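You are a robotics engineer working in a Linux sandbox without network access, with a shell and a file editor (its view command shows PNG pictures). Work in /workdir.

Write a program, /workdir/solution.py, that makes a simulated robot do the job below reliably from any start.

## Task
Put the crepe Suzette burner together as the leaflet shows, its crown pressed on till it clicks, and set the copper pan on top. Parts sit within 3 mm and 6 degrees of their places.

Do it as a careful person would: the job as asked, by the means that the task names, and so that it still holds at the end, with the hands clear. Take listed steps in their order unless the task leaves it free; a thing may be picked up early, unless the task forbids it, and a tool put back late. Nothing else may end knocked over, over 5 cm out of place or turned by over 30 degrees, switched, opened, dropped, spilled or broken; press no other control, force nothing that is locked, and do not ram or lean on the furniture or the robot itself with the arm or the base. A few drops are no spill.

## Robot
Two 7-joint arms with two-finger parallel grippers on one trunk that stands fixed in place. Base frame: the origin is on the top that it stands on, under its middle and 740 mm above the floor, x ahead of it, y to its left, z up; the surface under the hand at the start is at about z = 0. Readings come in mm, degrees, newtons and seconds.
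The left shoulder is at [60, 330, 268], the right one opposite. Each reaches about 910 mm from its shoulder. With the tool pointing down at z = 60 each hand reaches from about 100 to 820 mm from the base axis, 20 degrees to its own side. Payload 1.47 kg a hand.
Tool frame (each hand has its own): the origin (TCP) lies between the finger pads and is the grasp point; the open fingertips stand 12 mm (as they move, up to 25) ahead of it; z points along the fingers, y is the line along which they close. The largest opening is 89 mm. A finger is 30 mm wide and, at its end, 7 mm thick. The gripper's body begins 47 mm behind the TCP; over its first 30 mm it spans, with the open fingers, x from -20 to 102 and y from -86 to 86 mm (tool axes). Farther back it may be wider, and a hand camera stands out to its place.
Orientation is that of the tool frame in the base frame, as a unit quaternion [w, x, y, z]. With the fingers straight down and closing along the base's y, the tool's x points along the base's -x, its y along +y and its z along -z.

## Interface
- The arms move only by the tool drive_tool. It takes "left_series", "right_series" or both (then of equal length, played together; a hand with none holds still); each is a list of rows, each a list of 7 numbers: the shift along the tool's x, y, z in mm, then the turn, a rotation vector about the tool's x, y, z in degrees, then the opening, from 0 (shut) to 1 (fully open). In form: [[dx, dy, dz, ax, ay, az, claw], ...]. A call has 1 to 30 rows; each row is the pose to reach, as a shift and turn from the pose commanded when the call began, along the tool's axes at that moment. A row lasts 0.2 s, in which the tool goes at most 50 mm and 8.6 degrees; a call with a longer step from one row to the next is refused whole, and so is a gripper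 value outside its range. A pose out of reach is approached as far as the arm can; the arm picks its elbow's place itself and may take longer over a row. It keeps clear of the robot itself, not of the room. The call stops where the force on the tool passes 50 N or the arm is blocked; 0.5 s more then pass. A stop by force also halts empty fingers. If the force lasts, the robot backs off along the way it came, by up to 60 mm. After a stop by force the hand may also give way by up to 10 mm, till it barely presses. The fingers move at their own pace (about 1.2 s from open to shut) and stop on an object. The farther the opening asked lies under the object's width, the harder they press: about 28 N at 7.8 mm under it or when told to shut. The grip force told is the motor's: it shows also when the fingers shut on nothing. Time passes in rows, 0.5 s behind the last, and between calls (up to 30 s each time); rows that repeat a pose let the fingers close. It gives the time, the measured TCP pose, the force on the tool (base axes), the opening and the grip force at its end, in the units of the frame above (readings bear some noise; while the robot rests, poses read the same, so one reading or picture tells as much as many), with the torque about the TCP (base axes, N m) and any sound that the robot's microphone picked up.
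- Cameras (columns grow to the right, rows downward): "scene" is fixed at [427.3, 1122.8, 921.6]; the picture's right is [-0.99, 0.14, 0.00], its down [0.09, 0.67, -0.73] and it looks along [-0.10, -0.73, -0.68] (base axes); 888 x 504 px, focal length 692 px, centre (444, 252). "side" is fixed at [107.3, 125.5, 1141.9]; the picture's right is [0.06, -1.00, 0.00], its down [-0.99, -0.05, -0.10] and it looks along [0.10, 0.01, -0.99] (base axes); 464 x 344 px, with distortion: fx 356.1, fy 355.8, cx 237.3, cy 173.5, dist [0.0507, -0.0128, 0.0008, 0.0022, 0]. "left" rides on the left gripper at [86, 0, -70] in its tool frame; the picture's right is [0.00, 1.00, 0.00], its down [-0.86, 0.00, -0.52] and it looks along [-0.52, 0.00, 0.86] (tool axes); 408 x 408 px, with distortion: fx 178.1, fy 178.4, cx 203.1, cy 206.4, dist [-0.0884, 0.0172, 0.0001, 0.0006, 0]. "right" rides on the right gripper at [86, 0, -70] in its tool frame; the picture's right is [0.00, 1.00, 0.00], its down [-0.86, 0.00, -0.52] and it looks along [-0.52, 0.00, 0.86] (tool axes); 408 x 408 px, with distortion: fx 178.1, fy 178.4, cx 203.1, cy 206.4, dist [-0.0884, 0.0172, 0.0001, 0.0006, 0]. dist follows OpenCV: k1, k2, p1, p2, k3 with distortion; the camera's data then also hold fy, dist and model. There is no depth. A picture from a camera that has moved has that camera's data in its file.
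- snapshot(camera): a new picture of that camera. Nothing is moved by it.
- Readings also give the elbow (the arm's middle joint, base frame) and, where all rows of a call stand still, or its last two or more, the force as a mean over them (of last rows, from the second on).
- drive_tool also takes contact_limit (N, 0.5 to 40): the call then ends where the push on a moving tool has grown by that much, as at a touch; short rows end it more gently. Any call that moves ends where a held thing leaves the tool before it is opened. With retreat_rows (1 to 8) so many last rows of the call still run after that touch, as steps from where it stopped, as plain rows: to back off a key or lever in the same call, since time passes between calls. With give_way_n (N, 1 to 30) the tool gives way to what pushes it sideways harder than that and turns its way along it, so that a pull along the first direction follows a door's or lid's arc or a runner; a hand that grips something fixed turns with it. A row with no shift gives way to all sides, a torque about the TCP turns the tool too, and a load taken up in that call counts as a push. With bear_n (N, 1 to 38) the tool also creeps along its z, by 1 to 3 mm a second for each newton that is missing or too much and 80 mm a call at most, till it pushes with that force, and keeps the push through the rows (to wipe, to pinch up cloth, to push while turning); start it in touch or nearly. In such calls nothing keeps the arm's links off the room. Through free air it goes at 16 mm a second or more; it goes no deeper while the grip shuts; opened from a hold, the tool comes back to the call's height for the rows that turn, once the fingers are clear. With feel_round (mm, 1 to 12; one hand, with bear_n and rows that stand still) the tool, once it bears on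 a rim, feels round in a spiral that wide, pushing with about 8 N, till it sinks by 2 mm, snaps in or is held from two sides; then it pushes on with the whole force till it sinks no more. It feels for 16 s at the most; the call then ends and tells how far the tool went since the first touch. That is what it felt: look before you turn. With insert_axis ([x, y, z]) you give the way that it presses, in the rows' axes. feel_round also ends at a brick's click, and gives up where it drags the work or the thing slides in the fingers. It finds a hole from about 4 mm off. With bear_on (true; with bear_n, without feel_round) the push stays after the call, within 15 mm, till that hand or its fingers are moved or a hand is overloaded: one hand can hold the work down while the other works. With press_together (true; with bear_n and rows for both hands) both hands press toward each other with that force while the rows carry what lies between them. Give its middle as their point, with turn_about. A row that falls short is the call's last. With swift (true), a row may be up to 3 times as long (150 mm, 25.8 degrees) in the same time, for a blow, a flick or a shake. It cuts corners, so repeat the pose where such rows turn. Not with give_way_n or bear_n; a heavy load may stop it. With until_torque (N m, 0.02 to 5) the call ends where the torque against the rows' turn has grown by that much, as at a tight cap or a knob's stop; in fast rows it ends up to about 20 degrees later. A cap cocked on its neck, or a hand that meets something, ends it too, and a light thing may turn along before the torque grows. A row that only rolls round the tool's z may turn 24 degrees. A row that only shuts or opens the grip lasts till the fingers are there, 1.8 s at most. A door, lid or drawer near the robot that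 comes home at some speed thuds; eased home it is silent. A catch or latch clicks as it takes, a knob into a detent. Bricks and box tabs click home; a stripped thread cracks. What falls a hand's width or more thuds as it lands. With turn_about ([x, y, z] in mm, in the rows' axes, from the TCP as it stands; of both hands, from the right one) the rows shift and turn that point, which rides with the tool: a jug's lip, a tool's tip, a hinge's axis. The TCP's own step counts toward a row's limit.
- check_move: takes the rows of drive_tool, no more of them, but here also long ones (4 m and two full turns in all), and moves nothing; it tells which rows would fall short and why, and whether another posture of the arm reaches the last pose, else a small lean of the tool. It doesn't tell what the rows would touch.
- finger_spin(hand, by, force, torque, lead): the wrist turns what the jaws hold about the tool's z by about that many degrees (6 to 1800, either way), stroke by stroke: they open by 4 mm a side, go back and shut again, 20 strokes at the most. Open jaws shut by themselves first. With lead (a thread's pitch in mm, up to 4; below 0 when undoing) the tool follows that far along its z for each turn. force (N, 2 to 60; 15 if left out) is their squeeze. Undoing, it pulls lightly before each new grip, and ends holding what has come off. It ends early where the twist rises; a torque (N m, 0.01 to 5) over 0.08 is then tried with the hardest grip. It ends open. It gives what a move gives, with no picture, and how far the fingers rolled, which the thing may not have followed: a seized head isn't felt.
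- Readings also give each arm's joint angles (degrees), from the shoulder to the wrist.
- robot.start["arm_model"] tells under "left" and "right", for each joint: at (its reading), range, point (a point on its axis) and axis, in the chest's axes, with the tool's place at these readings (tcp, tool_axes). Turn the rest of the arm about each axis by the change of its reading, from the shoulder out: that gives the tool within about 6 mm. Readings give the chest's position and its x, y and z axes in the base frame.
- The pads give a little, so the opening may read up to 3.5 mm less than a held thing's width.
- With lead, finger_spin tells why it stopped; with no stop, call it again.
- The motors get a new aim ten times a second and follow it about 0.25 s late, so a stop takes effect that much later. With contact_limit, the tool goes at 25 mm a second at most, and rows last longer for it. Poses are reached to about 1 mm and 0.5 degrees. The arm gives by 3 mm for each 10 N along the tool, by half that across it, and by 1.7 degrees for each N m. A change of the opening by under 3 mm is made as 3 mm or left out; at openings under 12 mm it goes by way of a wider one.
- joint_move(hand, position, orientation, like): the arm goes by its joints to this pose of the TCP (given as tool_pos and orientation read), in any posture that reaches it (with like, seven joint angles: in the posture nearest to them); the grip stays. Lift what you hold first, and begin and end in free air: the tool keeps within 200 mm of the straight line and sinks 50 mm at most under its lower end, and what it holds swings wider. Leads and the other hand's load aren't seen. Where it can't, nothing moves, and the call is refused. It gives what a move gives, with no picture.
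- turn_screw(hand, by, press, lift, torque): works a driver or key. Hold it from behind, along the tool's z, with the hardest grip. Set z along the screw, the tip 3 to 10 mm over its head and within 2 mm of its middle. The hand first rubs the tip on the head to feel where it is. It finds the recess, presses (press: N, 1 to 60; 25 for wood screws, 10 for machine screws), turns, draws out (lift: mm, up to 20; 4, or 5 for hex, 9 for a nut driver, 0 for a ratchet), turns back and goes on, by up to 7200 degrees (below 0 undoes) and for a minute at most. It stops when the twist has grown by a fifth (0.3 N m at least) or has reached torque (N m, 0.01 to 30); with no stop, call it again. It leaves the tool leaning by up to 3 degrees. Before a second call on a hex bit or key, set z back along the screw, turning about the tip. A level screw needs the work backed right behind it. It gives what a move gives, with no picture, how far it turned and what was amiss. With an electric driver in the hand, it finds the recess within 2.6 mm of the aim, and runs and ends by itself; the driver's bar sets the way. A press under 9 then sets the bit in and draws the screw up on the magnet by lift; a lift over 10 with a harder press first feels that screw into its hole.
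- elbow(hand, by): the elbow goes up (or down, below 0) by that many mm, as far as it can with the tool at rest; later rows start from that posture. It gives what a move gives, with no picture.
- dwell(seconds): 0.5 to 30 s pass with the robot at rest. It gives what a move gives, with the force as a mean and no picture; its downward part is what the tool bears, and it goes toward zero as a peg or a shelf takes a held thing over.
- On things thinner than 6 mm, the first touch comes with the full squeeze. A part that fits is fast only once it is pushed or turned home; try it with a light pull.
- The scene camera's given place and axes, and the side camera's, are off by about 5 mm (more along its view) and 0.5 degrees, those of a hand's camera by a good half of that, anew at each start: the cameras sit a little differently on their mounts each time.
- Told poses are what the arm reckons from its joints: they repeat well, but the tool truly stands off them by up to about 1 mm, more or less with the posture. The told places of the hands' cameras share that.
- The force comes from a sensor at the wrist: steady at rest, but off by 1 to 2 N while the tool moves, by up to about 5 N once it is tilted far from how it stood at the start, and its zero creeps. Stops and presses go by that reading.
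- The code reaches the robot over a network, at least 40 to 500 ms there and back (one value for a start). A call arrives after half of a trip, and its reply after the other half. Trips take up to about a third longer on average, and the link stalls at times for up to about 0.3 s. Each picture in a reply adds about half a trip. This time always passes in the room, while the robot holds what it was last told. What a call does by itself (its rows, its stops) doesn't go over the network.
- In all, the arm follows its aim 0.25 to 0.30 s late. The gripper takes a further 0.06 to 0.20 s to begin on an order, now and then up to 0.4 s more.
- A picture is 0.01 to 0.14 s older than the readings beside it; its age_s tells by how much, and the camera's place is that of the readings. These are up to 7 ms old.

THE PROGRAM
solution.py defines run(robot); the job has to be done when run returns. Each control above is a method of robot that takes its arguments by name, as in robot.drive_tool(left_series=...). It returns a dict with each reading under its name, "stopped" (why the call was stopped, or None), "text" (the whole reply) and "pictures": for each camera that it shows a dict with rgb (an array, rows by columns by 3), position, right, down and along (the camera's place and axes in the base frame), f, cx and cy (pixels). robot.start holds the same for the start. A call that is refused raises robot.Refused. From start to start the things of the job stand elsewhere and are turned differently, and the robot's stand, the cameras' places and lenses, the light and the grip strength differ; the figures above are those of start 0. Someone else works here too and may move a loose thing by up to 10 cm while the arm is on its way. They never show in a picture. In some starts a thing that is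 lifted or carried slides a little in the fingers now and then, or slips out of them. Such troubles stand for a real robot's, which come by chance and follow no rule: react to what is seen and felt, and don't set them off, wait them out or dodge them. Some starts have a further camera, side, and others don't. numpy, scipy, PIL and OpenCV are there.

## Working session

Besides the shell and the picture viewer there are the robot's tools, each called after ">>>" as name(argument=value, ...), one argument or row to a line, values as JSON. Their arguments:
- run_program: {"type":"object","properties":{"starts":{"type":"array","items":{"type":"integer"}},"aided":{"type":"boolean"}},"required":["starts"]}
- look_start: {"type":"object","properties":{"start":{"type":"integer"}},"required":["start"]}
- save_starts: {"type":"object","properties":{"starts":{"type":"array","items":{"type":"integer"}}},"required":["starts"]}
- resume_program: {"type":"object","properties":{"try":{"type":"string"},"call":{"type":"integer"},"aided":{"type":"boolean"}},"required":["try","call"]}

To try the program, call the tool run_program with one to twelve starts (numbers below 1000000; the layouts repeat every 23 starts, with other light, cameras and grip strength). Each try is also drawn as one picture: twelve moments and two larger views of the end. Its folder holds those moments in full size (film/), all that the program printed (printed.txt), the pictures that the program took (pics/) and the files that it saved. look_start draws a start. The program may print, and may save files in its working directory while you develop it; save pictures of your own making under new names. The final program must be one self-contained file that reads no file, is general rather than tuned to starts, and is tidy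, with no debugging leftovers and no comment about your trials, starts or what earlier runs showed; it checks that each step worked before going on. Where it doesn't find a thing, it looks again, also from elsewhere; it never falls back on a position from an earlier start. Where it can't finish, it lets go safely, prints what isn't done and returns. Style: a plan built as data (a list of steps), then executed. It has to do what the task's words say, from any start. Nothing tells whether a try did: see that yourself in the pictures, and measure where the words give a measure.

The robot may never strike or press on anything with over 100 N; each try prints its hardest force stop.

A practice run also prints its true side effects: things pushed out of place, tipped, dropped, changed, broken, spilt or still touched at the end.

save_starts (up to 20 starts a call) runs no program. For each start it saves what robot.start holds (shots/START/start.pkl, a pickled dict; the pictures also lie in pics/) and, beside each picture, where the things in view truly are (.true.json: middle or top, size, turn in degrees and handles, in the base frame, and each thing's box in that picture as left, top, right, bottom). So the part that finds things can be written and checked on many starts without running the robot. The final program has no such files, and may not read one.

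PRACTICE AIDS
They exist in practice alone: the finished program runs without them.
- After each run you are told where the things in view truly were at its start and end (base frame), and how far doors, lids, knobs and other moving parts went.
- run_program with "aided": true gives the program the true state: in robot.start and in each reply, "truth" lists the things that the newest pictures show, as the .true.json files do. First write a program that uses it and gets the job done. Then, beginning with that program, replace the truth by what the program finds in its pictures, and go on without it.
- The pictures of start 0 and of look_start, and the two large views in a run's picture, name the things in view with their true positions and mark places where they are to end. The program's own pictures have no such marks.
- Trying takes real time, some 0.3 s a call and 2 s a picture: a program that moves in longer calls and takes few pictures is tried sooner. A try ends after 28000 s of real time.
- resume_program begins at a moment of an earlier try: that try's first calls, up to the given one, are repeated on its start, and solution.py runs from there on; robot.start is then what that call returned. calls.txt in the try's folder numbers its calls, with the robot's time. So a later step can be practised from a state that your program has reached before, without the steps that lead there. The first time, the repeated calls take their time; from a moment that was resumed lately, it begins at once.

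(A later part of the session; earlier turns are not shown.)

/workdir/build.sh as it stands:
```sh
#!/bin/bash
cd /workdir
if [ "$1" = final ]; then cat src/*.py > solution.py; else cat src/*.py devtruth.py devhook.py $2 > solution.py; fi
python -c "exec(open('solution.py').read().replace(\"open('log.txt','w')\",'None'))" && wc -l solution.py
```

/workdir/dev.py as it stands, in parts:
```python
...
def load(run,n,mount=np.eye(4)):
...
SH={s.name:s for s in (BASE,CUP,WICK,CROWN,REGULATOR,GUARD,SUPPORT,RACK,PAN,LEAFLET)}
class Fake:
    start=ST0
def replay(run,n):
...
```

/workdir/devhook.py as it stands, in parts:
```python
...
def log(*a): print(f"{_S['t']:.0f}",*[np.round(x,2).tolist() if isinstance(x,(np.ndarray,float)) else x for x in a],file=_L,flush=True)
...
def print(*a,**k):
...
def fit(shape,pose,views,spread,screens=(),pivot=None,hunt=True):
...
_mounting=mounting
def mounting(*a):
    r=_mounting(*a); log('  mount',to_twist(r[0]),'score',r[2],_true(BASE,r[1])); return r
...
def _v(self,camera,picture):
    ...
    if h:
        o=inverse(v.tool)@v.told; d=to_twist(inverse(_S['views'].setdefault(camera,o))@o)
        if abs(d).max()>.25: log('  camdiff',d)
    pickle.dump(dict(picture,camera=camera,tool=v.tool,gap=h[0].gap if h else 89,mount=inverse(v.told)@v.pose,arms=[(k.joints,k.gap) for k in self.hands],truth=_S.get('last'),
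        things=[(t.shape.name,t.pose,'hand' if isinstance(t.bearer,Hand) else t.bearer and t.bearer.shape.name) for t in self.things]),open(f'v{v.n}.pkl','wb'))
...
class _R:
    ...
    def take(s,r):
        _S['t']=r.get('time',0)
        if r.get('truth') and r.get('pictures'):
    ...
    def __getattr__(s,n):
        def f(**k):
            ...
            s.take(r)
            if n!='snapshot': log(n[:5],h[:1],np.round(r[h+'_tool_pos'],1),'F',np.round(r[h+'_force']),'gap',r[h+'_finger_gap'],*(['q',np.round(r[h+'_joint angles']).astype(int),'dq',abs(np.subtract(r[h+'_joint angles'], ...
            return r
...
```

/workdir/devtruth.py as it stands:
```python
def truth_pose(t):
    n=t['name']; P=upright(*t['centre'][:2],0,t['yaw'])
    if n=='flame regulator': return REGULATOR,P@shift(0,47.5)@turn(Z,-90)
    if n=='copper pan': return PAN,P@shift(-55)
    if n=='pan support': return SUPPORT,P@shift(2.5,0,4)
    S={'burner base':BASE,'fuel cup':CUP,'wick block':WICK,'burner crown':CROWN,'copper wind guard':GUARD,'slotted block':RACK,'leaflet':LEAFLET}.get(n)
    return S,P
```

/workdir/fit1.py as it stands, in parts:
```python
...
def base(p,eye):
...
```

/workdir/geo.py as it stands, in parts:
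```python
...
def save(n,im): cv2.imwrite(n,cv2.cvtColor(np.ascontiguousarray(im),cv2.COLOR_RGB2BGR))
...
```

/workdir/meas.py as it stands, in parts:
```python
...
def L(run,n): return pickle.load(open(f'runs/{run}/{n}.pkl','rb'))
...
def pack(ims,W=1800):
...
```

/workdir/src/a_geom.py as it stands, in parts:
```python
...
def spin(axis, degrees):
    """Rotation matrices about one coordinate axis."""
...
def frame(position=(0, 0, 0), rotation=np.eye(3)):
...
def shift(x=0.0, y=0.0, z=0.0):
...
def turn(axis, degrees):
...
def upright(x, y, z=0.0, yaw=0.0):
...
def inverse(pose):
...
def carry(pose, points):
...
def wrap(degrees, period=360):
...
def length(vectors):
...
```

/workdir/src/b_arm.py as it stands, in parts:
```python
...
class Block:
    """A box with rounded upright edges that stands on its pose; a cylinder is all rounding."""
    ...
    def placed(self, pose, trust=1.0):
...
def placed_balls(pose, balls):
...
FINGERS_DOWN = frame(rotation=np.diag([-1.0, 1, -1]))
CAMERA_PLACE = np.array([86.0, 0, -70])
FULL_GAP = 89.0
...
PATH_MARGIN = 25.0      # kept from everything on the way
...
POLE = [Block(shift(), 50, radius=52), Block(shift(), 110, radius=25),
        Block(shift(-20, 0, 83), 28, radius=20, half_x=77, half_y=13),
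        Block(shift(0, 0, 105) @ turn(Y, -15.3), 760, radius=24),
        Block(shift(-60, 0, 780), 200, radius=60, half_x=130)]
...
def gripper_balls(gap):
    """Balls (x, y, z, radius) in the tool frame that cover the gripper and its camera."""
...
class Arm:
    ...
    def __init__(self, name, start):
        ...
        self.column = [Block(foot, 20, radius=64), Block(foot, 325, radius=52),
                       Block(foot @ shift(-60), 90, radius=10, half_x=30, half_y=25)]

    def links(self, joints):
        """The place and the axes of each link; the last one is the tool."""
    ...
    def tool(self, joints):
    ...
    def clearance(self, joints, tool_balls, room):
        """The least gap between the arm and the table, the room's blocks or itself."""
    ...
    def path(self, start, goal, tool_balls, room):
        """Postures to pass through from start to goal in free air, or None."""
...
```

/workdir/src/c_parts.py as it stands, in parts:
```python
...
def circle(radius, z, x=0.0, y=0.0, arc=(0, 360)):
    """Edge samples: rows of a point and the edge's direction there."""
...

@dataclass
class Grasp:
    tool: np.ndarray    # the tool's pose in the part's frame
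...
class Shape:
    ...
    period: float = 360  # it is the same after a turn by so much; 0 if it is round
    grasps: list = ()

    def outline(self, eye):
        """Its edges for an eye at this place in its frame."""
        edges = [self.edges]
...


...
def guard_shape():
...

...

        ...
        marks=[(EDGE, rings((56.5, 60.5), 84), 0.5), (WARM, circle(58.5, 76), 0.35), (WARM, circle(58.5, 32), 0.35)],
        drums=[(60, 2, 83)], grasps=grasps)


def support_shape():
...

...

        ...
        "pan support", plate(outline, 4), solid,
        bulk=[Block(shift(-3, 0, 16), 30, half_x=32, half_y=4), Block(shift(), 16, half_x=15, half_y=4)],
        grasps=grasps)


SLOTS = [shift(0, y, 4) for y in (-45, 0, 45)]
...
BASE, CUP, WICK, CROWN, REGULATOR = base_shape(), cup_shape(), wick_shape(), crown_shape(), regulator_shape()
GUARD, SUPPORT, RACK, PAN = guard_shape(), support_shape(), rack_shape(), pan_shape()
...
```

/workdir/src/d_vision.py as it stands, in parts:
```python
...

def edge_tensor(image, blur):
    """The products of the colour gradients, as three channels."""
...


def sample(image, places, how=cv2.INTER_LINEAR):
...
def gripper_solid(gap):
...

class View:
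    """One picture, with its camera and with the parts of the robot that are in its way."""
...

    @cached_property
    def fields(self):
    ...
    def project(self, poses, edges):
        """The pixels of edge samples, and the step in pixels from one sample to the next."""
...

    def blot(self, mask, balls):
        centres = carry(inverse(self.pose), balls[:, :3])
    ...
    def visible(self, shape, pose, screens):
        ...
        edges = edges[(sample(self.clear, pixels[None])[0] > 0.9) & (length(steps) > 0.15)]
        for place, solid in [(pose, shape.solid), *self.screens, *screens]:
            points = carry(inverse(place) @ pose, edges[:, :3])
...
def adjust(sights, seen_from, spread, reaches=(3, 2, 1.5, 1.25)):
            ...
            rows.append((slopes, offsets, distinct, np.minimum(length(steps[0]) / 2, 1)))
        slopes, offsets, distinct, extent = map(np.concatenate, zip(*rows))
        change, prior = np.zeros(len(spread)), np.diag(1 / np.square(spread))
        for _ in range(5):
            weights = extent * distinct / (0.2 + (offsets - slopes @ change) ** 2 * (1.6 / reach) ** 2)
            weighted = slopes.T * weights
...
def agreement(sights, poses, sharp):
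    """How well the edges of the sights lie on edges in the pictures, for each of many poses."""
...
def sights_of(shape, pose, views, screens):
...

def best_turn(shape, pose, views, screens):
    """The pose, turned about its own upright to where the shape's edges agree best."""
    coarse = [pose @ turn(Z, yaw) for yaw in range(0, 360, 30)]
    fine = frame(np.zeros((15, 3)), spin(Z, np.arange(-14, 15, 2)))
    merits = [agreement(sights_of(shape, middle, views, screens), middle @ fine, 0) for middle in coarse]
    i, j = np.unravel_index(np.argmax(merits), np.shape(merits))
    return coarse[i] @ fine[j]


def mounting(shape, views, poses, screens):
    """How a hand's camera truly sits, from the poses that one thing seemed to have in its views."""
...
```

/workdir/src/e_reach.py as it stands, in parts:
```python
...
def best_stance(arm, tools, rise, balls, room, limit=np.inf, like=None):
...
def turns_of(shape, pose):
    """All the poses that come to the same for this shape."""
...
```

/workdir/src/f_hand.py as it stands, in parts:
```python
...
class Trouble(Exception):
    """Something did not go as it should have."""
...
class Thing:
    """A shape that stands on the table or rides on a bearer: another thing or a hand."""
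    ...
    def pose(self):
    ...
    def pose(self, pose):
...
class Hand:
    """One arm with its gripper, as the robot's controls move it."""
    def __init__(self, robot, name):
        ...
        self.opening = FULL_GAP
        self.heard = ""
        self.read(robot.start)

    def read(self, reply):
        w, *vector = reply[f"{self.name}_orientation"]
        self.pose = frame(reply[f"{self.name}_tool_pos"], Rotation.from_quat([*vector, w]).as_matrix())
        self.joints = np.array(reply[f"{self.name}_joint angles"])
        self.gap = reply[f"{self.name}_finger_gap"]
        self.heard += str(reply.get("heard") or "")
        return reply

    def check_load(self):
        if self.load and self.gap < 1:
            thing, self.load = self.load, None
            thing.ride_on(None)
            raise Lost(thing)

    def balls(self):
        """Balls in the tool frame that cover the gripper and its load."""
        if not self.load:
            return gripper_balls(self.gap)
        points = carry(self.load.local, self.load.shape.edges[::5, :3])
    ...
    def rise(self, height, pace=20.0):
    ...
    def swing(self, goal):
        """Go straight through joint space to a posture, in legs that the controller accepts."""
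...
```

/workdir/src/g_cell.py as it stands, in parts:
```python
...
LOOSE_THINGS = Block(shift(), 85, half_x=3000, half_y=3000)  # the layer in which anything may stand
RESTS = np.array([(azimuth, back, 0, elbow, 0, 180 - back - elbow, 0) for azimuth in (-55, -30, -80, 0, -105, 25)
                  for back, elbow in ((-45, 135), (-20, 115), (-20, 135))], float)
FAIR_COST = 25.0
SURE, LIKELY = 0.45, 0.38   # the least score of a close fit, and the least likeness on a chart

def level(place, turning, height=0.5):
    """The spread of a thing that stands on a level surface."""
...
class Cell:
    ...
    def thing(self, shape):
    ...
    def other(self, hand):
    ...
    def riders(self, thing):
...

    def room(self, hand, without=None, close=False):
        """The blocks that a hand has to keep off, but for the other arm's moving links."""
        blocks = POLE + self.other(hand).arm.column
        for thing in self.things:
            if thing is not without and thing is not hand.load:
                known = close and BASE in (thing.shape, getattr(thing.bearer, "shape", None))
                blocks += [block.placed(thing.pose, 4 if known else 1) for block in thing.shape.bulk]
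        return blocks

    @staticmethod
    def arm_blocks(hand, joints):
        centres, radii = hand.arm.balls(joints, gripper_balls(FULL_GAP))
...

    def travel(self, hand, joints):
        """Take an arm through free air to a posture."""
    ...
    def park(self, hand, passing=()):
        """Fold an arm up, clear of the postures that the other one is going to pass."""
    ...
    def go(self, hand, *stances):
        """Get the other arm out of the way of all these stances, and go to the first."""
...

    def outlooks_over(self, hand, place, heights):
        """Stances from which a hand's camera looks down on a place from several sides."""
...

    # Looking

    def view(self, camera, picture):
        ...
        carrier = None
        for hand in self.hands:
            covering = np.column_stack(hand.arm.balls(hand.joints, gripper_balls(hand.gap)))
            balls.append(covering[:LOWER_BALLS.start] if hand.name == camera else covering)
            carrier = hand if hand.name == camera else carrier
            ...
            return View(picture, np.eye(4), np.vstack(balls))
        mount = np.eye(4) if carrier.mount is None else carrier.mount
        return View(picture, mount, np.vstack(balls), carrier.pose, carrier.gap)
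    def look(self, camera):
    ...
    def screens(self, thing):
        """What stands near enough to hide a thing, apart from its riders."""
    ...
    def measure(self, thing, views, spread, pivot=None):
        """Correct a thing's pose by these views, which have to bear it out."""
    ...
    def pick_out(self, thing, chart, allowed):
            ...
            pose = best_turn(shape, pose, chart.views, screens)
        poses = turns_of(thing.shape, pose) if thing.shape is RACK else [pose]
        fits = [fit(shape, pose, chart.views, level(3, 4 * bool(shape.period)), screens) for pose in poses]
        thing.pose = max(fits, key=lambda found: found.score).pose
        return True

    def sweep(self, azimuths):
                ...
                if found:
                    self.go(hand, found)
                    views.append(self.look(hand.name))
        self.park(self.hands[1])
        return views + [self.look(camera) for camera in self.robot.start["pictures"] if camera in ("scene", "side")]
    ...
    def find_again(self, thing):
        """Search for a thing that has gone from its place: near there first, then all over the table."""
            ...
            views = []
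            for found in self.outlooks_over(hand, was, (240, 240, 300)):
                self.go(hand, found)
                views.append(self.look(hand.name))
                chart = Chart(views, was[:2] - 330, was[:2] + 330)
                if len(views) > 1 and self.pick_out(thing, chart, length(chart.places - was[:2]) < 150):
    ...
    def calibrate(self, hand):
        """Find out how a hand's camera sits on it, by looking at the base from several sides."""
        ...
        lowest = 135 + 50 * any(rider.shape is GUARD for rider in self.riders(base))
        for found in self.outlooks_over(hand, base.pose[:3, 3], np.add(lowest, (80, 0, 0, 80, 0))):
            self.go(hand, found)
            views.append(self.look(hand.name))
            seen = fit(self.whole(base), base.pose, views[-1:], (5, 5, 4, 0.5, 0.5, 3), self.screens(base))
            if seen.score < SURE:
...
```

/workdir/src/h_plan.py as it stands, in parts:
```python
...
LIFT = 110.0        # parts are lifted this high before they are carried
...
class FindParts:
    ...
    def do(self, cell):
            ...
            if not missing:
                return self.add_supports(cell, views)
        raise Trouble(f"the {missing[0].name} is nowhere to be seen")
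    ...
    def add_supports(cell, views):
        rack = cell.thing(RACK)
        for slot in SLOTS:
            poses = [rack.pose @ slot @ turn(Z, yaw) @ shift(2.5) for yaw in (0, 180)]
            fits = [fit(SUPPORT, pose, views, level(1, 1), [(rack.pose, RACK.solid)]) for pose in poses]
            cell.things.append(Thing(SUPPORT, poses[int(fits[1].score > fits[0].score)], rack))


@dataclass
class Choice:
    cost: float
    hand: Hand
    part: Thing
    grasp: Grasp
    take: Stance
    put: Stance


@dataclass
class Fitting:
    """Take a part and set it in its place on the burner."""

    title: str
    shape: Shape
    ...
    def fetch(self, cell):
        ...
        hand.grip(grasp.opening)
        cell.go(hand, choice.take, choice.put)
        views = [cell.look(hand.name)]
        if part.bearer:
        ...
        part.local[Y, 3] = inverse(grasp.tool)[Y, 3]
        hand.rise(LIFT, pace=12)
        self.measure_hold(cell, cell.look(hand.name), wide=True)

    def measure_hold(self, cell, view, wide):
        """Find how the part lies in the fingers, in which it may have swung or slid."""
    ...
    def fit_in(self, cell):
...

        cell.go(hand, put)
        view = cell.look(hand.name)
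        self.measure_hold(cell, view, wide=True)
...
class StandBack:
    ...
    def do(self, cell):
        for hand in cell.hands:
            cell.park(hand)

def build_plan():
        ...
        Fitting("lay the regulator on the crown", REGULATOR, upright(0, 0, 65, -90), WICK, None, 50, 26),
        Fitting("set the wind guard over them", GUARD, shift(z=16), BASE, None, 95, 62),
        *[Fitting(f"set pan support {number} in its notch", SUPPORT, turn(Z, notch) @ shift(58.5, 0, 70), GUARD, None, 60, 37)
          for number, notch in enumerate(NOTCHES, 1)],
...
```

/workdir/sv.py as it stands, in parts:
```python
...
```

```bash
cd /workdir && cat > t6.py <<'E'
from dev import *
c,v=replay('012_start0',15); L,R=c.hands
print(L.joints,R.joints)
def tr(hand,joints):
    o=c.other(hand); room=c.room(hand)+[LOOSE_THINGS]+c.arm_blocks(o,o.joints)
    print(hand.name,joints.round(),hand.arm.clearance(np.array([hand.joints,joints]),hand.balls(),room), hand.arm.path(hand.joints,joints,hand.balls(),room) is not None)
c.travel=tr
for f in c.outlooks_over(R,c.thing(BASE).pose[:3,3],(240,240,300)): c.go(R,f)
for q in RESTS[:12]: print(q,L.arm.tool(q)[:3,3].round(),L.arm.clearance(q,gripper_balls(89),c.room(L)+[LOOSE_THINGS]).round())
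E
python t6.py
```

```text
[-107.4  -20.1    2.   115.1    0.7   85.    -0.3] [ 84.9  14.7  -9.9 119.7  11.9  31.7 156.4]
left [ 25. -20.   0. 115.   0.  85.   0.] [60.23 58.93] False
right [ 71.  11.   5. 103. -17.  63. -96.] [35.38 20.45] True
left [ 25. -20.   0. 115.   0.  85.   0.] [60.23 58.93] False
right [ 81.  10.   0. 103.  -0.  67.  81.] [35.38 -4.97] True
left [  0. -45.   0. 135.   0.  90.   0.] [60.23 37.79] False
right [ 95.  11. -21.  97.   9.  59. 161.] [35.38 -7.12] True
[-55. -45.   0. 135.   0.  90.   0.] [203. 534. 343.] 121.0
[-55. -20.   0. 115.   0.  85.   0.] [274. 636. 362.] 123.0
[-55. -20.   0. 135.   0.  65.   0.] [271. 632. 240.] 123.0
[-30. -45.   0. 135.   0.  90.   0.] [275. 454. 343.] 123.0
[-30. -20.   0. 115.   0.  85.   0.] [383. 517. 362.] 123.0
[-30. -20.   0. 135.   0.  65.   0.] [379. 514. 240.] 123.0
[-80. -45.   0. 135.   0.  90.   0.] [103. 575. 343.] 104.0
[-80. -20.   0. 115.   0.  85.   0.] [125. 697. 362.] 123.0
[-80. -20.   0. 135.   0.  65.   0.] [124. 693. 240.] 123.0
[  0. -45.   0. 135.   0.  90.   0.] [309. 330. 343.] 123.0
[  0. -20.   0. 115.   0.  85.   0.] [433. 330. 362.] 123.0
[  0. -20.   0. 135.   0.  65.   0.] [428. 330. 240.] 123.0
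```

```bash
cd /workdir && cat > ed.py <<'E'
def sub(f,*pairs):
    p='/workdir/'+f if '.' in f else [k for k in __import__('glob').glob('/workdir/src/*.py') if k.split('/')[-1].startswith(f+'_')][0]
    s=open(p).read()
    for a,b in zip(pairs[::2],pairs[1::2]):
        if isinstance(a,tuple):
            i=s.index(a[0]); j=s.index(a[1],i) if a[1] else len(s); s=s[:i]+b+s[j:]
        else:
            assert s.count(a)==1,(s.count(a),a); s=s.replace(a,b)
    open(p,'w').write(s)
E
python - <<'E'
from ed import sub
sub('b','CAMERA_PLACE = np.array([86.0, 0, -70])','CAMERA = shift(86, 0, -70) @ turn(Y, -31.15) @ turn(Z, 90)',
'''                       Block(foot @ shift(-60), 90, radius=10, half_x=30, half_y=25)]
''','''                       Block(foot @ shift(-60), 90, radius=10, half_x=30, half_y=25)]
        self.shoulder_room = Block(foot @ shift(z=205), 200, radius=120, least=8)
''')
sub('d',('class View:','    @cached_property'),'''def camera_pose(picture):
    axes = Rotation.from_matrix(np.c_[picture["right"], picture["down"], picture["along"]])
    return frame(picture["position"], axes.as_matrix())


class View:
    """One picture, with its camera and with the parts of the robot that are in its way."""

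    def __init__(self, picture, mount, robot_balls, tool=None, gap=FULL_GAP):
        self.rgb = picture["rgb"].astype(np.float32)
        self.told = camera_pose(picture)
        self.pose = self.told @ mount
        self.focal = np.array([picture["f"], picture.get("fy", picture["f"])])
        self.centre = np.array([picture["cx"], picture["cy"]])
        self.distortion = picture.get("dist", np.zeros(5))
        self.tool = tool
        self.screens = [] if tool is None else [(tool, gripper_solid(gap))]
        self.depth = self.clear_depth(robot_balls)
        if tool is not None:
            robot_balls = np.vstack([robot_balls, placed_balls(tool, gripper_balls(gap)[:-3])])
        self.open = np.float32(self.clear_depth(robot_balls) == FAR)
        doubled = cv2.resize(self.rgb, None, fx=2, fy=2, interpolation=cv2.INTER_CUBIC)
        self.tensor = edge_tensor(doubled, 1.0) * 4

''',('    def blot(','        for place, solid in [(pose'),'''    def clear_depth(self, balls):
        """How far each pixel sees before it meets one of these balls."""
        depth = np.full(self.rgb.shape[:2], FAR, np.float32)
        centres = carry(inverse(self.pose), balls[:, :3])
        around = circle(6, 0)[:, :3] / 6
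        for index in np.argsort(-length(centres)):
            centre, radius = centres[index], balls[index, 3]
            if centre[Z] > 0.7 * radius:
                rim = self.pixels(around @ np.linalg.svd(centre[None])[2][::-1] * radius + centre)
                cv2.fillConvexPoly(depth, cv2.convexHull(rim.round().astype(np.int32)), length(centre))
        return np.pad(depth[3:-3, 3:-3], 3)

    def visible(self, shape, pose, screens):
        """The edges of a shape at this pose that neither it nor anything else hides."""
        eye = self.pose[:3, 3]
        edges = shape.outline(carry(inverse(pose), eye))
        pixels, steps = self.project(inverse(self.pose) @ pose, edges)
        in_front = length(carry(pose, edges[:, :3]) - eye) < sample(self.depth, pixels[None], cv2.INTER_NEAREST)[0]
        edges = edges[in_front & (length(steps) > 0.15)]
''','def edge_tensor(','FAR = 1e5\n\n\ndef edge_tensor(',
'''        slopes, offsets, distinct, extent = map(np.concatenate, zip(*rows))
''','''        slopes, offsets, distinct, _ = map(np.concatenate, zip(*rows))
        worth = np.concatenate([extent / (1 + extent.sum() / 60) for *_, extent in rows])
''','weights = extent * distinct /','weights = worth * distinct /',
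('def best_turn','def mounting'),'''def best_turn(shape, pose, views, screens):
    """The pose, turned about its own upright to where the shape's edges agree best."""
    coarse = [pose @ turn(Z, yaw) for yaw in range(0, 360, 30)]
    fine = frame(np.zeros((15, 3)), spin(Z, np.arange(-14, 15, 2)))
    merits = [agreement(sights_of(shape, middle, views, screens), middle @ fine, 0) for middle in coarse]
    i, j = np.unravel_index(np.argmax(merits), np.shape(merits))
    return coarse[i] @ fine[j]


''')
sub('c','''    grasps: list = ()

''','''    grasps: list = ()
    lookalikes: list = ()  # poses in which it looks nearly the same

''','drums=[(60, 2, 83)], grasps=grasps)','drums=[(60, 2, 83)], grasps=grasps, lookalikes=[turn(Z, 120), turn(Z, 240)])',
'''half_x=15, half_y=4)],
        grasps=grasps)''','''half_x=15, half_y=4)],
        grasps=grasps, lookalikes=[shift(-5) @ turn(Z, 180)])''')
sub('f',('        self.heard = ""','    def check_load'),'''        self.heard = ""
        self.play = np.eye(4)
        self.read(robot.start)

    @property
    def pose(self):
        return self.reading @ self.play

    def read(self, reply):
        w, *vector = reply[f"{self.name}_orientation"]
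        self.reading = frame(reply[f"{self.name}_tool_pos"], Rotation.from_quat([*vector, w]).as_matrix())
        self.joints = np.array(reply[f"{self.name}_joint angles"])
        self.gap = reply[f"{self.name}_finger_gap"]
        self.heard += str(reply.get("heard") or "")
        return reply

    def follow_camera(self, picture):
        """Reckon the tool's pose from its camera's, which takes in the joints' play."""
        self.play = inverse(self.reading) @ camera_pose(picture) @ inverse(CAMERA)

''')
sub('g',('    def room(','    @staticmethod'),'''    def room(self, hand, without=None, close=False):
        """The blocks that a hand has to keep off, but for the other arm's moving links."""
        other = self.other(hand).arm
        blocks = POLE + other.column + [other.shoulder_room] * close
        for thing in self.things:
            if thing is not without and thing is not hand.load:
                known = close and BASE in (thing.shape, getattr(thing.bearer, "shape", None))
                blocks += [block.placed(thing.pose, 4 if known else 1) for block in thing.shape.bulk]
        return blocks

''',('    def travel(','    def outlooks_over'),'''    def air(self, hand):
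        """The blocks that bound the free air in which an arm travels."""
        other = self.other(hand)
        return self.room(hand) + [LOOSE_THINGS] + self.arm_blocks(other, other.joints)

    def travel(self, hand, joints):
        """Take an arm through free air to a posture."""
        path = hand.arm.path(hand.joints, joints, hand.balls(), self.air(hand))
        if path is None:
            raise Trouble(f"there is no way through for the {hand.name} arm")
        for posture in path:
            hand.swing(posture)

    def rest(self, hand, passing):
        """Where an arm may stay folded up, clear of these postures of the other; None if it does already."""
        rests, balls = np.vstack([hand.joints, RESTS]), gripper_balls(FULL_GAP)
        spare = np.minimum(hand.arm.clearance(rests, balls, self.room(hand) + [LOOSE_THINGS]) + 20, 45)
        for joints in passing:
            spare = np.minimum(spare, hand.arm.clearance(rests, balls, self.arm_blocks(self.other(hand), joints)))
        spare[0] += 5 if length(RESTS - hand.joints).min() < 20 else -np.inf
        best = np.argmax(spare - 0.3 * np.arange(len(rests)))
        return rests[best] if best else None

    def make_way(self, hand, stances=()):
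        """Fold the other arm up, so that this one can take these stances."""
        other = self.other(hand)
        rest = self.rest(other, [found.joints for found in stances])
        if rest is None:
            return
        if (other.arm.clearance(rest, other.balls(), self.arm_blocks(hand, hand.joints)) < PATH_MARGIN
                or other.arm.path(other.joints, rest, other.balls(), self.air(other)) is None):
            own = self.rest(hand, np.linspace(other.joints, rest, 6))
            if own is not None:
                self.travel(hand, own)
        self.travel(other, rest)

    def outlook(self, hand, tools, limit=FAIR_COST):
        """The best stance in free air among these poses of the tool, if there is any."""
        return best_stance(hand.arm, tools, 0, hand.balls(), self.air(hand), limit, hand.joints)

    def look_over(self, hand, place, heights):
        """Views of a place by a hand's camera, from as many sides as there are heights."""
        self.make_way(hand)
        yaws = []
        for height in heights:
            options = {yaw: self.outlook(hand, [
                upright(*place[:2], height, yaw) @ shift(0.2 * height) @ turn(Y, tilt) @ FINGERS_DOWN
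                for tilt in (0, 15, -15)], 12) for yaw in range(0, 360, 20)}
            options = {yaw: found for yaw, found in options.items() if found}
            if options:
                yaws.append(min(options, key=lambda yaw: options[yaw].cost
                                - abs(wrap(np.subtract(yaws, yaw))).min(initial=120) / 12))
                self.travel(hand, options[yaws[-1]].joints)
                yield self.look(hand.name)

''',('    def outlooks_over','    # Looking'),'',
'''        mount = np.eye(4) if''','''        carrier.follow_camera(picture)
        mount = np.eye(4) if''',
'''        poses = turns_of(thing.shape, pose) if thing.shape is RACK else [pose]
        fits = [fit(shape, pose, chart.views, level(3, 4 * bool(shape.period)), screens) for pose in poses]
        thing.pose = max(fits, key=lambda found: found.score).pose
        return True
''','''        thing.pose = fit(shape, pose, chart.views, level(3, 4 * bool(shape.period)), screens).pose
        return True

    def inspect(self, thing):
        """Look at a thing from close by, to tell which way round it and its riders stand."""
        place = thing.pose[:3, 3]
        for hand in sorted(self.hands, key=lambda hand: abs(length(place[:2] - hand.arm.shoulder[:2]) - 380)):
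            if hand.mount is None:
                self.calibrate(hand)
            views = list(self.look_over(hand, place, (140, 140, 140)))
            if views:
                break
        else:
            raise Trouble(f"no hand can look at the {thing.shape.name}")
        self.measure(thing, views, level(4, 4))
        for part in [thing] + self.riders(thing):
            fits = [fit(part.shape, part.pose @ twin, views, level(1, 1), self.screens(part))
                    for twin in [np.eye(4), *part.shape.lookalikes]]
            part.pose = max(fits, key=lambda found: found.score).pose
''',
'''        for hand in self.hands:
            for azimuth in azimuths:''','''        for hand in self.hands:
            self.make_way(hand)
            for azimuth in azimuths:''','''                    self.go(hand, found)
                    views.append(self.look(hand.name))
        self.park(self.hands[1])''','''                    self.travel(hand, found.joints)
                    views.append(self.look(hand.name))
        self.make_way(self.hands[0])''',
'''            for found in self.outlooks_over(hand, was, (240, 240, 300)):
                self.go(hand, found)
                views.append(self.look(hand.name))
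''','''            for view in self.look_over(hand, was, (240, 240, 300)):
                views.append(view)
''','''        for found in self.outlooks_over(hand, base.pose[:3, 3], np.add(lowest, (80, 0, 0, 80, 0))):
            self.go(hand, found)
            views.append(self.look(hand.name))
''','''        for view in self.look_over(hand, base.pose[:3, 3], np.add(lowest, (80, 0, 0, 80, 0))):
            views.append(view)
''','SURE, LIKELY = 0.45, 0.38','SURE, LIKELY = 0.33, 0.38')
sub('h',('                return self.add_supports','@dataclass\nclass Choice'),'''                rack = cell.thing(RACK)
                cell.things += [Thing(SUPPORT, rack.pose @ slot @ shift(2.5), rack) for slot in SLOTS]
                return
        raise Trouble(f"the {missing[0].name} is nowhere to be seen")


@dataclass
class Inspect:
    title: str
    shape: Shape

    def do(self, cell):
        for _ in range(3):
            try:
                return cell.inspect(cell.thing(self.shape))
            except Lost as trouble:
                print(f"{self.title}: {trouble}")
                cell.find_again(trouble.thing)
        raise Trouble("it did not work out")


''','''        cell.go(hand, choice.take, choice.put)
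''','''        cell.make_way(hand, [choice.take, choice.put])
        cell.travel(hand, choice.take.joints)
''','''        cell.go(hand, put)
''','''        cell.make_way(hand, [put])
        cell.travel(hand, put.joints)
''','            cell.park(hand)','            cell.make_way(hand)',
'''        Fitting("set the wind guard''','''        Inspect("see where the wind guard has its window", GUARD),
        Fitting("set the wind guard''','''        *[Fitting(f"set pan''','''        Inspect("see which way the pan supports face", RACK),
        *[Fitting(f"set pan''',
'''        hand.rise(LIFT, pace=12)
''','''        self.measure_hold(cell, cell.look(hand.name), wide=False)
        hand.rise(LIFT, pace=12)
''')
sub('devhook.py',('''    if h:
        o=inverse''','    pickle.dump'),'',"_S['t']=r.get('time',0)","_S['t']=r.get('time') or _S['t']","r['stopped'][-70:]","r['stopped'][:60]")
sub('dev.py','class Fake:','class Fake:')
E
./build.sh dev
```

```text
1636 solution.py
```

>>> run_program(
  starts=[14,0,3],
  aided=true,
)

```text
start 14: the program ran to its end; ended at 566 s after 342 calls; force stops 0; side effects: none; picture: runs/014_start14/film.png
truly, at the start (base frame, mm): burner base middle [166.0, 57.0, 36.0], turned 95.0 degrees; fuel cup middle [184.0, 534.0, 18.0], turned -131.0 degrees; wick block middle [441.0, 298.0, 27.0], turned 12.0 degrees; flame regulator middle [286.0, 284.0, 8.0], turned 113.0 degrees; copper wind guard middle [184.0, -175.0, 42.0], turned -146.0 degrees; pan support middle [238.0, 415.0, 29.0], turned -79.0 degrees; pan support middle [282.0, 423.0, 29.0], turned -79.0 degrees; pan support middle [326.0, 432.0, 29.0], turned -79.0 degrees; copper pan middle [415.0, -330.0, 22.0], turned -89.0 degrees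; burner crown middle [411.0, 179.0, 7.0], turned 117.0 degrees; leaflet middle [621.0, 115.0, 133.0], turned -88.0 degrees; slotted block middle [282.0, 421.0, 8.0], turned -79.0 degrees; can of fruit middle [657.0, -420.0, 58.0], turned -96.0 degrees
truly, at the end (base frame, mm): burner base middle [166.0, 57.0, 36.0], turned 95.0 degrees; flame regulator middle [246.0, 64.0, 66.0], turned 97.0 degrees; copper wind guard middle [167.0, 57.0, 58.0], turned 96.0 degrees; pan support middle [200.0, 9.0, 95.0], turned -56.0 degrees; pan support middle [191.0, 110.0, 95.0], turned 65.0 degrees; pan support middle [110.0, 52.0, 95.0], turned -174.0 degrees; copper pan middle [306.0, 47.0, 58.0], turned 144.0 degrees; leaflet middle [621.0, 115.0, 133.0], turned -88.0 degrees
set the fuel cup in the base's ring: the fuel cup does not go in
set the fuel cup in the base's ring: done [-0.2  0.5  0.3  0.4 -0.1  0. ] 
put the wick block in the cup: the wick block is not where it was
put the wick block in the cup: done [-0.7  0.8 -0.4  1.6 -0.5 -0. ] 
press the crown on: done [-0.6  0.3  1.3  0.3 -0.5  0. ] snap
lay the regulator on the crown: done [-1.  -0.5  0.2  0.2  0.6  0. ] 
set the wind guard over them: done [-0.8 -0.6  0.5 -0.3  0.5 -0.3] 
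set pan support 1 in its notch: done [ 0.3  0.7 -0.4 -0.   0.4 -0.7] 
set pan support 2 in its notch: done [ 0.1 -0.5 -0.5 -0.3 -0.4 -1. ] 
set pan support 3 in its notch: done [ 0.4 -0.3  0.1  0.3 -0.8 -0. ] 
set the pan on top: it does not show how the copper pan lies in the fingers
set the pan on top: the burner base is not where it was
set the pan on top: the copper pan is not where it was
set the pan on top: the copper pan is not where it was
set the pan on top: the copper pan is not where it was
set the pan on top: the copper pan is not where it was
set the pan on top: the copper pan is not where it was
set the pan on top: the copper pan is not where it was
Stopped: it did not work out. Not done: set the pan on top; take the hands away.

start 0: the program ran to its end; ended at 566 s after 367 calls; force stops 0; side effects: none; picture: runs/014_start0/film.png
truly, at the start (base frame, mm): burner base middle [194.0, 187.0, 36.0], turned 8.0 degrees; fuel cup middle [195.0, 392.0, 18.0], turned -125.0 degrees; wick block middle [484.0, 403.0, 27.0], turned 21.0 degrees; flame regulator middle [446.0, 162.0, 8.0], turned -18.0 degrees; copper wind guard middle [138.0, -127.0, 42.0], turned 14.0 degrees; pan support middle [323.0, 493.0, 29.0], turned -92.0 degrees; pan support middle [368.0, 492.0, 29.0], turned -92.0 degrees; pan support middle [413.0, 490.0, 29.0], turned -92.0 degrees; copper pan middle [480.0, -332.0, 22.0], turned -15.0 degrees; burner crown middle [390.0, 322.0, 7.0], turned -42.0 degrees; slotted block middle [368.0, 490.0, 8.0], turned -92.0 degrees; leaflet middle [665.0, 36.0, 133.0], turned -90.0 degrees
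truly, at the end (base frame, mm): burner base middle [194.0, 187.0, 36.0], turned 8.0 degrees; fuel cup middle [194.0, 187.0, 42.0], turned -177.0 degrees; wick block middle [195.0, 187.0, 55.0], turned -35.0 degrees; flame regulator middle [202.0, 139.0, 72.0], turned 8.0 degrees; copper wind guard middle [195.0, 187.0, 58.0], turned 8.0 degrees; pan support middle [151.0, 152.0, 95.0], turned -141.0 degrees; pan support middle [187.0, 242.0, 94.0], turned 98.0 degrees; pan support middle [247.0, 167.0, 95.0], turned -21.0 degrees; copper pan middle [480.0, -332.0, 22.0], turned -15.0 degrees; burner crown middle [194.0, 187.0, 58.0], turned -78.0 degrees; slotted block middle [368.0, 490.0, 8.0], turned -92.0 degrees
set the fuel cup in the base's ring: done [ 0.1 -0.5  0.3  0.2  0.   0. ] 
put the wick block in the cup: done [ 0.8 -0.8 -0.5 -1.8 -1.  -0. ] 
press the crown on: done [-0.   0.1  1.1  0.1 -0.5 -0. ] 
lay the regulator on the crown: done [ 0.8  1.   1.4 -0.   1.8 -0. ] 
set the wind guard over them: done [ 0.7 -0.6  0.1 -0.6 -0.2  0.3] 
set pan support 1 in its notch: done [ 0.2 -0.4  0.7 -0.2  1.  -0.3] 
set pan support 2 in its notch: done [ 0.5 -0.2 -1.2  0.2 -0.2 -0.5] 
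set pan support 3 in its notch: done [-0.3  1.  -1.1  0.3  0.8 -0. ] 
set the pan on top: the right arm cannot go on: it found no way there; nothing moved
set the pan on top: the right arm cannot go on: it found no way there; nothing moved
set the pan on top: the right arm cannot go on: it found no way there; nothing moved
set the pan on top: the right arm cannot go on: it found no way there; nothing moved
set the pan on top: the right arm cannot go on: it found no way there; nothing moved
set the pan on top: the right arm cannot go on: it found no way there; nothing moved
set the pan on top: the right arm cannot go on: it found no way there; nothing moved
set the pan on top: the right arm cannot go on: it found no way there; nothing moved
Stopped: it did not work out. Not done: set the pan on top; take the hands away.

start 3: the program ran to its end; ended at 504 s after 323 calls; force stops 0; side effects: suzette support is still touched; picture: runs/014_start3/film.png
truly, at the start (base frame, mm): burner base middle [254.0, 267.0, 36.0], turned -163.0 degrees; fuel cup middle [459.0, 190.0, 18.0], turned 117.0 degrees; wick block middle [302.0, 613.0, 27.0], turned 63.0 degrees; flame regulator middle [480.0, 327.0, 8.0], turned 150.0 degrees; copper wind guard middle [315.0, 61.0, 42.0], turned -1.0 degrees; pan support middle [291.0, 442.0, 29.0], turned -102.0 degrees; pan support middle [335.0, 433.0, 29.0], turned -102.0 degrees; pan support middle [379.0, 423.0, 29.0], turned -102.0 degrees; copper pan middle [499.0, -277.0, 22.0], turned -87.0 degrees; burner crown middle [143.0, 485.0, 7.0], turned 177.0 degrees; leaflet middle [661.0, 150.0, 133.0], turned -90.0 degrees
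truly, at the end (base frame, mm): burner base middle [254.0, 267.0, 36.0], turned -163.0 degrees; fuel cup middle [254.0, 267.0, 42.0], turned 162.0 degrees; wick block middle [254.0, 267.0, 55.0], turned 20.0 degrees; flame regulator middle [240.0, 314.0, 72.0], turned -163.0 degrees; copper wind guard middle [253.0, 268.0, 58.0], turned -163.0 degrees; pan support middle [291.0, 442.0, 29.0], turned -102.0 degrees; pan support middle [232.0, 219.0, 153.0], turned -114.0 degrees; pan support middle [270.0, 214.0, 95.0], turned -74.0 degrees; copper pan middle [499.0, -277.0, 22.0], turned -87.0 degrees; burner crown middle [254.0, 267.0, 57.0], turned 151.0 degrees; slotted block middle [334.0, 431.0, 8.0], turned -102.0 degrees; leaflet middle [661.0, 150.0, 133.0], turned -90.0 degrees
set the fuel cup in the base's ring: done [-0.1 -0.7  1.   0.4 -0.1  0. ] 
put the wick block in the cup: done [-0.1 -0.5 -0.2 -0.1 -1.3 -0. ] 
press the crown on: done [-0.1 -0.4  0.1 -0.   0.4 -0. ] snap
lay the regulator on the crown: done [ 1.5 -0.4 -0.7  1.2  0.2  0.3] 
set the wind guard over them: done [-0.3  0.  -0.   0.3  0.3 -0.3] 
set pan support 1 in its notch: done [ 0.5  0.4 -0.9  0.1 -0.4 -1.4] 
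set pan support 2 in its notch: the pan support does not go in
set pan support 2 in its notch: the pan support does not go in
set pan support 2 in its notch: the pan support does not go in
set pan support 2 in its notch: the pan support does not go in
set pan support 2 in its notch: the pan support does not go in
set pan support 2 in its notch: the burner base is not where it was
set pan support 2 in its notch: the burner base is not where it was
set pan support 2 in its notch: the burner base is not where it was
Stopped: it did not work out. Not done: set pan support 2 in its notch; set pan support 3 in its notch; set the pan on top; take the hands away.
```

```bash
cd /workdir
cat > lg.sh <<'E'
#!/bin/bash
# lg.sh RUN from-pattern nlines
awk "/$2/{f=1} f" /workdir/runs/$1/log.txt | head -${3:-40} | sed -E 's/ [0-9.]+s$//; s/-0\.0/0/g; s/\.0([], ])/\1/g; s/, /,/g; s/  +/ /g' | cut -c1-${4:-135}
E
chmod +x lg.sh; ./lg.sh 014_start14 '===== set the pan on' 34; echo; ./lg.sh 014_start0 '===== set the pan on' 8; echo;  ./lg.sh 014_start3 '===== set pan support 2' 36
```

```text
411 ===== set the pan on top left cost 1.6 grasp 23 tilt 39.8
414 drive l [208.6,-7,220.9] F [0,0,0] gap 15.9 
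417 joint l [307.1,-70.1,230.2] F [0,0,0] gap 15.9 q [42,-17,19,145,-19,23,-37] dq 0.67 
420 joint l [387.6,-183.6,142.4] F [0,0,0] gap 15.9 q [12,25,42,127,-14,-2,76] dq 4.3 
420 fit pan v[104] s0.55 e404 d[-0.3,0.1,-0.8,0.1,0.1,-0.2] err[-0.3 0.9 z0.3/0 y-0.5 t0.1/0]
425 drive l [383,-164.9,57] F [0,0,0] gap 15.9 
425 fit pan v[105] s0.66 e347 d[0.7,-1,-0.6,0,0,-0.2] err[-1.3 0.1 z-0.3/0 y-0.7 t0.1/0]
425 fit pan v[104,105] s0.58 e751 d[-0.3,0.5,-0.1,0,0,-0.1] err[-0.8 0.4 z-0.4/0 y-0.7 t0.2/0]
428 drive l [388.7,-183.9,31.9] F [0,1,0] gap 15.9 
429 drive l [388.7,-185.1,33] F [0,-2,3] gap 4.4 
429 fit pan v[106] s0.52 e342 d[0.6,0.3,-1.7,-0.5,-0.2,0.1] err[-1.4 -2.2 z-1.1/0 y-0.7 t0.6/0]
432 drive l [389.4,-183.6,141.3] F [0,0,-4] gap 7.2 
432 fit pan v[107] s0.64 e300 d[-7.4,0,-20.2,-2.4,12.6,1.7] err[-3.2 1.9 z87.1/39 y-0.3 t12.9/13]
437 joint l [472.3,-185,333.2] F [0,0,-4] gap 8.4 q [12,16,43,99,-11,36,73] dq 0.5 
440 joint l [294.3,-49.5,410.4] F [-1,1,-4] gap 4.8 q [37,6,27,79,-8,106,-8] dq 1.37 
442 joint l [195.3,-35.5,193.9] F [0,0,-3] gap 8.4 q [60,32,13,85,-5,116,-88] dq 1.94 
442 fit pan v[108] s0.63 e250 d[-12.5,3.1,-29.2,-1.7,19.3,3.9] err[0.1 -4.9 z132.4/63 y-0.1 t19.4/20]
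442 fit base v[108] s0.33 e704 d[-0.9,0.3,0.5,0,0.1,0.6] err[-2.1 0 z-0.3/0 y-0.3 t1.8/0]
446 drive l [195.6,-40.3,157.1] F [0,0,-2] gap 8.8 
446 fit pan v[109] s0.28 e233 d[-3.1,3.4,-8.2,0,5.2,3] err[-2.8 -2.6 z118.7/92 y3.7 t5.0/7]
446 PRINT set the pan on top: it does not show how the copper pan lies in the fingers
448 joint r [275,-453.9,342.3] F [0,0,0] gap 88.8 q [-29,-45,0,135,-1,90,1] dq 0.9 
449 joint l [195,-41.1,192.7] F [-1,0,-2] gap 6.4 q [68,51,8,64,-8,138,-89] dq 1.82 
449 fit pan v[110] s0.65 e198 d[-8.2,-4.8,-28.4,-3.7,18.7,1.5] err[2.9 -3.2 z133.4/59 y1.8 t19.1/20]
449 fit base v[110] s0.25 e794 d[-0.5,0.6,0.5,0,0,-0.6] err[-2.6 -0.5 z0.3/0 y-0.9 t3.2/0]
449 PRINT set the pan on top: the burner base is not where it was
459 joint l [363.4,31.9,316.7] F [7,6,-7] gap 0 q [32,29,7,68,13,127,-69] dq 43.87 STOP stopped (left hand): the held thing left the to
459 PRINT set the pan on top: the copper pan is not where it was
463 joint l [307.5,62.7,393.4] F [0,0,0] gap 0 q [38,5,6,83,5,121,-40] dq 1.87 
464 joint l [276.4,97.3,299.7] F [0,-1,0] gap 0 q [48,-19,1,122,-2,91,-11] dq 0.19 
466 joint l [342.3,350.5,326.7] F [0,0,0] gap 0 q [-3,-32,0,129,-1,91,-5] dq 0.25 
468 joint l [202.1,533.6,342.9] F [0,0,0] gap 0 q [-54,-45,-1,135,0,90,1] dq 1.3 
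472 joint r [288.9,-240.5,446.1] F [0,0,0] gap 88.8 q [8,-35,5,111,6,109,27] dq 0.45 
473 joint r [245.6,45.6,299.2] F [0,0,0] gap 88.8 q [44,-5,12,110,14,84,54] dq 2.25 

367 ===== set the pan on top right cost 4.29 grasp 38 tilt 39.8
372 joint l [283.2,291.2,284.5] F [0,0,0] gap 20 q [-3,-53,8,148,7,84,46] dq 0.5 
373 joint l [202.9,533.7,342.5] F [0,0,0] gap 20 q [-53,-45,-1,135,-1,90,1] dq 1.6 
377 joint r [426.6,-262.8,316.4] F [1,0,0] gap 88.8 q [1,-26,7,129,6,71,-18] dq 0.52 
378 joint r [201.1,135.1,265.7] F [0,0,0] gap 88.8 q [52,-8,17,123,13,52,-37] dq 1.76 
378 fit base v[97] s0.65 e1197 d[0.8,-2,-3.3,-0.1,0.1,0.1] err[0.6 -1.1 z-3.4/0 y0 t1.3/0]
382 joint r [181.8,70,277.1] F [0,0,0] gap 88.8 q [57,-16,15,127,4,64,-81] dq 0.39 
385 joint r [228.7,200.7,185.2] F [0,0,0] gap 88.8 q [58,19,17,100,-6,62,-123] dq 4.56 

362 ===== set pan support 2 in its notch left cost 4.23 grasp 3 tilt 30.0
365 drive l [275.4,190.5,213.1] F [0,0,0] gap 22.8 
368 joint l [329.9,414.3,166.6] F [0,0,0] gap 22.8 q [-33,-15,0,143,21,75,34] dq 1.47 
368 fit block v[86] s0.85 e668 d[-0.7,-0.1,0,0,0.1,-0.1] err[-0.5 -0.1 z-0.4/0 y-0.2 t0.2/0]
372 drive l [330,412.4,101.9] F [0,0,0] gap 22.8 
372 fit support v[87] s0.72 e112 d[1,0.3,-0.5,0,-0.1,0.1] err[-1.1 -1.4 z3.4/4 y-0.3 t0.3/0]
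372 fit support v[86,87] s0.76 e223 d[-0.3,0,-0.4,0,0,0] err[-1.1 -1.1 z2.9/4 y-0.4 t0.3/0]
375 drive l [330.5,412.2,55.9] F [0,0,0] gap 22.8 
377 drive l [330.5,412.1,55.8] F [0,0,0] gap 7.6 
377 fit support v[88] s0.60 e88 d[0.2,0,0.3,-0.1,-0.4,0] err[-1.2 -1.5 z3.5/4 y-0.3 t0.7/0]
380 drive l [330.3,412.1,165.9] F [0,0,-1] gap 7.6 
380 fit support v[89] s0.71 e108 d[1.7,0.3,-0.9,0.2,0.2,0.2] err[-1.2 -3.1 z112.6/114 y-0.1 t0.5/0]
382 joint l [231.3,302.1,218] F [0,0,-1] gap 7.6 q [-10,-38,2,151,13,94,17] dq 0.33 
383 joint l [181.2,285.3,182.4] F [0,0,-1] gap 7.6 q [11,-41,6,158,4,93,0] dq 0.49 
383 fit support v[90] s0.63 e109 d[-0.8,0,0.7,-0.2,-0.1,0.3] err[-3.1 0.4 z129.8/130 y-0.2 t0.6/0]
383 fit base v[90] s0.61 e1000 d[0.3,0.5,0.5,0,0,-0.3] err[-1.6 0.1 z0.2/0 y-0.4 t0.3/0]
386 drive l [180.1,284.5,160.4] F [0,0,-1] gap 7.6 
386 fit support v[91] s0.58 e111 d[0.4,0,-0.2,0.1,-0.1,-0.2] err[-3.1 0.3 z107.7/108 y0.3 t0.3/1]
386 fit base v[91] s0.56 e1066 d[-0.1,0,0.1,0,0,0] err[-1.4 0.1 z0.3/0 y-0.4 t0.2/0]
388 drive l [180.9,284.5,137.9] F [0,0,1] gap 7.6 STOP stopped in row 7 (left hand): the force on the tool changed 
389 drive l [180.7,284.6,140.5] F [0,0,-1] gap 7.6 
390 drive l [181.1,284.2,137.7] F [0,0,0] gap 7.6 STOP stopped in row 3 (left hand): the force on the tool changed 
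391 drive l [179.6,284,140.6] F [0,0,-1] gap 7.6 
392 drive l [181.3,284.3,137.7] F [0,0,1] gap 7.6 STOP stopped in row 3 (left hand): the force on the tool changed 
394 drive l [179.7,284.9,140.3] F [0,0,-1] gap 7.6 
395 drive l [180.7,284,137.4] F [0,1,0] gap 7.6 STOP stopped in row 3 (left hand): the force on the tool changed 
396 drive l [179.9,284.3,140.3] F [0,0,-1] gap 7.6 
397 drive l [180,284.4,137.5] F [0,0,1] gap 7.6 STOP stopped in row 3 (left hand): the force on the tool changed 
398 drive l [180.2,284.3,140.1] F [0,0,-1] gap 7.6 
399 drive l [180.7,284.9,183.6] F [0,0,-1] gap 7.6 
399 PRINT set pan support 2 in its notch: the pan support does not go in
400 joint l [180.5,284.9,183.1] F [0,0,-1] gap 7.6 q [17,-41,0,159,2,93,2] dq 0.27 
400 fit support v[92] s0.64 e108 d[-0.3,0.1,0.5,-0.1,0.7,0.2] err[-3.5 0.2 z130.9/131 y0.5 t0.7/1]
400 fit base v[92] s0.59 e1000 d[0,0.1,0,0,0,-0.1] err[-1.4 0 z0.3/0 y-0.4 t0.2/0]
403 drive l [181.2,285.4,159.6] F [0,0,-1] gap 7.6 
403 fit support v[93] s0.58 e107 d[0,-0.2,0,-0.3,-0.2,0.1] err[-3.7 1.4 z107.3/108 y0.6 t0.5/1]
```

```bash
cd /workdir && grep -h -A0 held runs/010_start14/log.txt | tail -1 | cut -c1-150; grep -B3 -A1 REFUSED runs/014_start0/log.txt | head -9 | cut -c1-150; python - <<'E'
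from dev import *
ims=[]
for run,n in (('014_start3',89),('014_start3',91),('014_start3',83),('014_start3',75),('014_start3',76)):
    c,v=replay(run,n); ts=[t for t in c.things if t.shape is SUPPORT]
    t=min(ts,key=lambda t:length((t.pose-v.pose)[:3,3]))
    uv=v.pixels(carry(inverse(v.pose)@t.pose,[[0,0,20]]))[0].astype(int); r=55
    im=v.rgb[max(uv[1]-r,0):uv[1]+r,max(uv[0]-r,0):uv[0]+r]; im=cv2.resize((255*np.clip(im/160.,0,1)**.6).astype(np.uint8),None,fx=4,fy=4,interpolation=cv2.INTER_CUBIC); ims.append(im)
for n in range(6):
    f=f'runs/005_start4/supp{n}.pkl'
    if os.path.exists(f):
        im=pickle.load(open(f,'rb'))['rgb']; ims.append(cv2.resize((255*np.clip(im[80:330,80:330]/160.,0,1)**.6).astype(np.uint8),None,fx=1.76,fy=1.76,interpolation=cv2.INTER_CUBIC))
save('v/a.png',pack(ims,1800))
E
```

```text
held [0.33, 0.06, 0.03] [([420.0, -322.0, 94.0], 14)]
385 joint r [228.7, 200.7, 185.2] F [0.0, 0.0, -0.0] gap 88.8 q [58, 19, 17, 100, -6, 62, -123] dq 4.56  
385   fit base v[98] s0.61 e1721 d[1.9, 0.2, -3.0, -0.1, 0.4, 0.2] err[1.4 1.3 z-3.0/0.0 y0.1 t1.3/0] 0.8s
390 joint r [351.7, 86.7, 275.0] F [0.0, 0.0, -0.0] gap 88.8 q [64, 12, -14, 94, 10, 82, -22] dq 6.53  
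390 REFUSED joint_move right [73.0, 15.0, 1.0, 107.0, 17.0, 59.0, 85.0] it found no way there; nothing moved
392 joint r [262.1, 157.3, 227.4] F [0.0, 0.0, -0.0] gap 88.8 q [68, 13, -6, 100, 13, 70, 32] dq 0.88  
392 REFUSED joint_move right [73.0, 15.0, 1.0, 107.0, 17.0, 59.0, 85.0] it found no way there; nothing moved
394 joint r [210.8, 183.1, 206.0] F [0.0, 0.0, -0.0] gap 88.8 q [73, 14, -5, 103, 16, 64, 58] dq 2.22  
394 REFUSED joint_move right [73.0, 15.0, 1.0, 107.0, 17.0, 59.0, 85.0] it found no way there; nothing moved
395 joint r [184.8, 192.6, 194.8] F [0.0, 0.0, -0.0] gap 88.8 q [72, 14, 0, 105, 16, 61, 71] dq 1.53  Traceback (most recent call last):
  File "<stdin>", line 4, in <module>
  File "/workdir/dev.py", line 39, in replay
    h.joints,h.gap,h.pose=q,g,h.arm.tool(q)
                   ^^^^^^
AttributeError: property 'pose' of 'Hand' object has no setter
```

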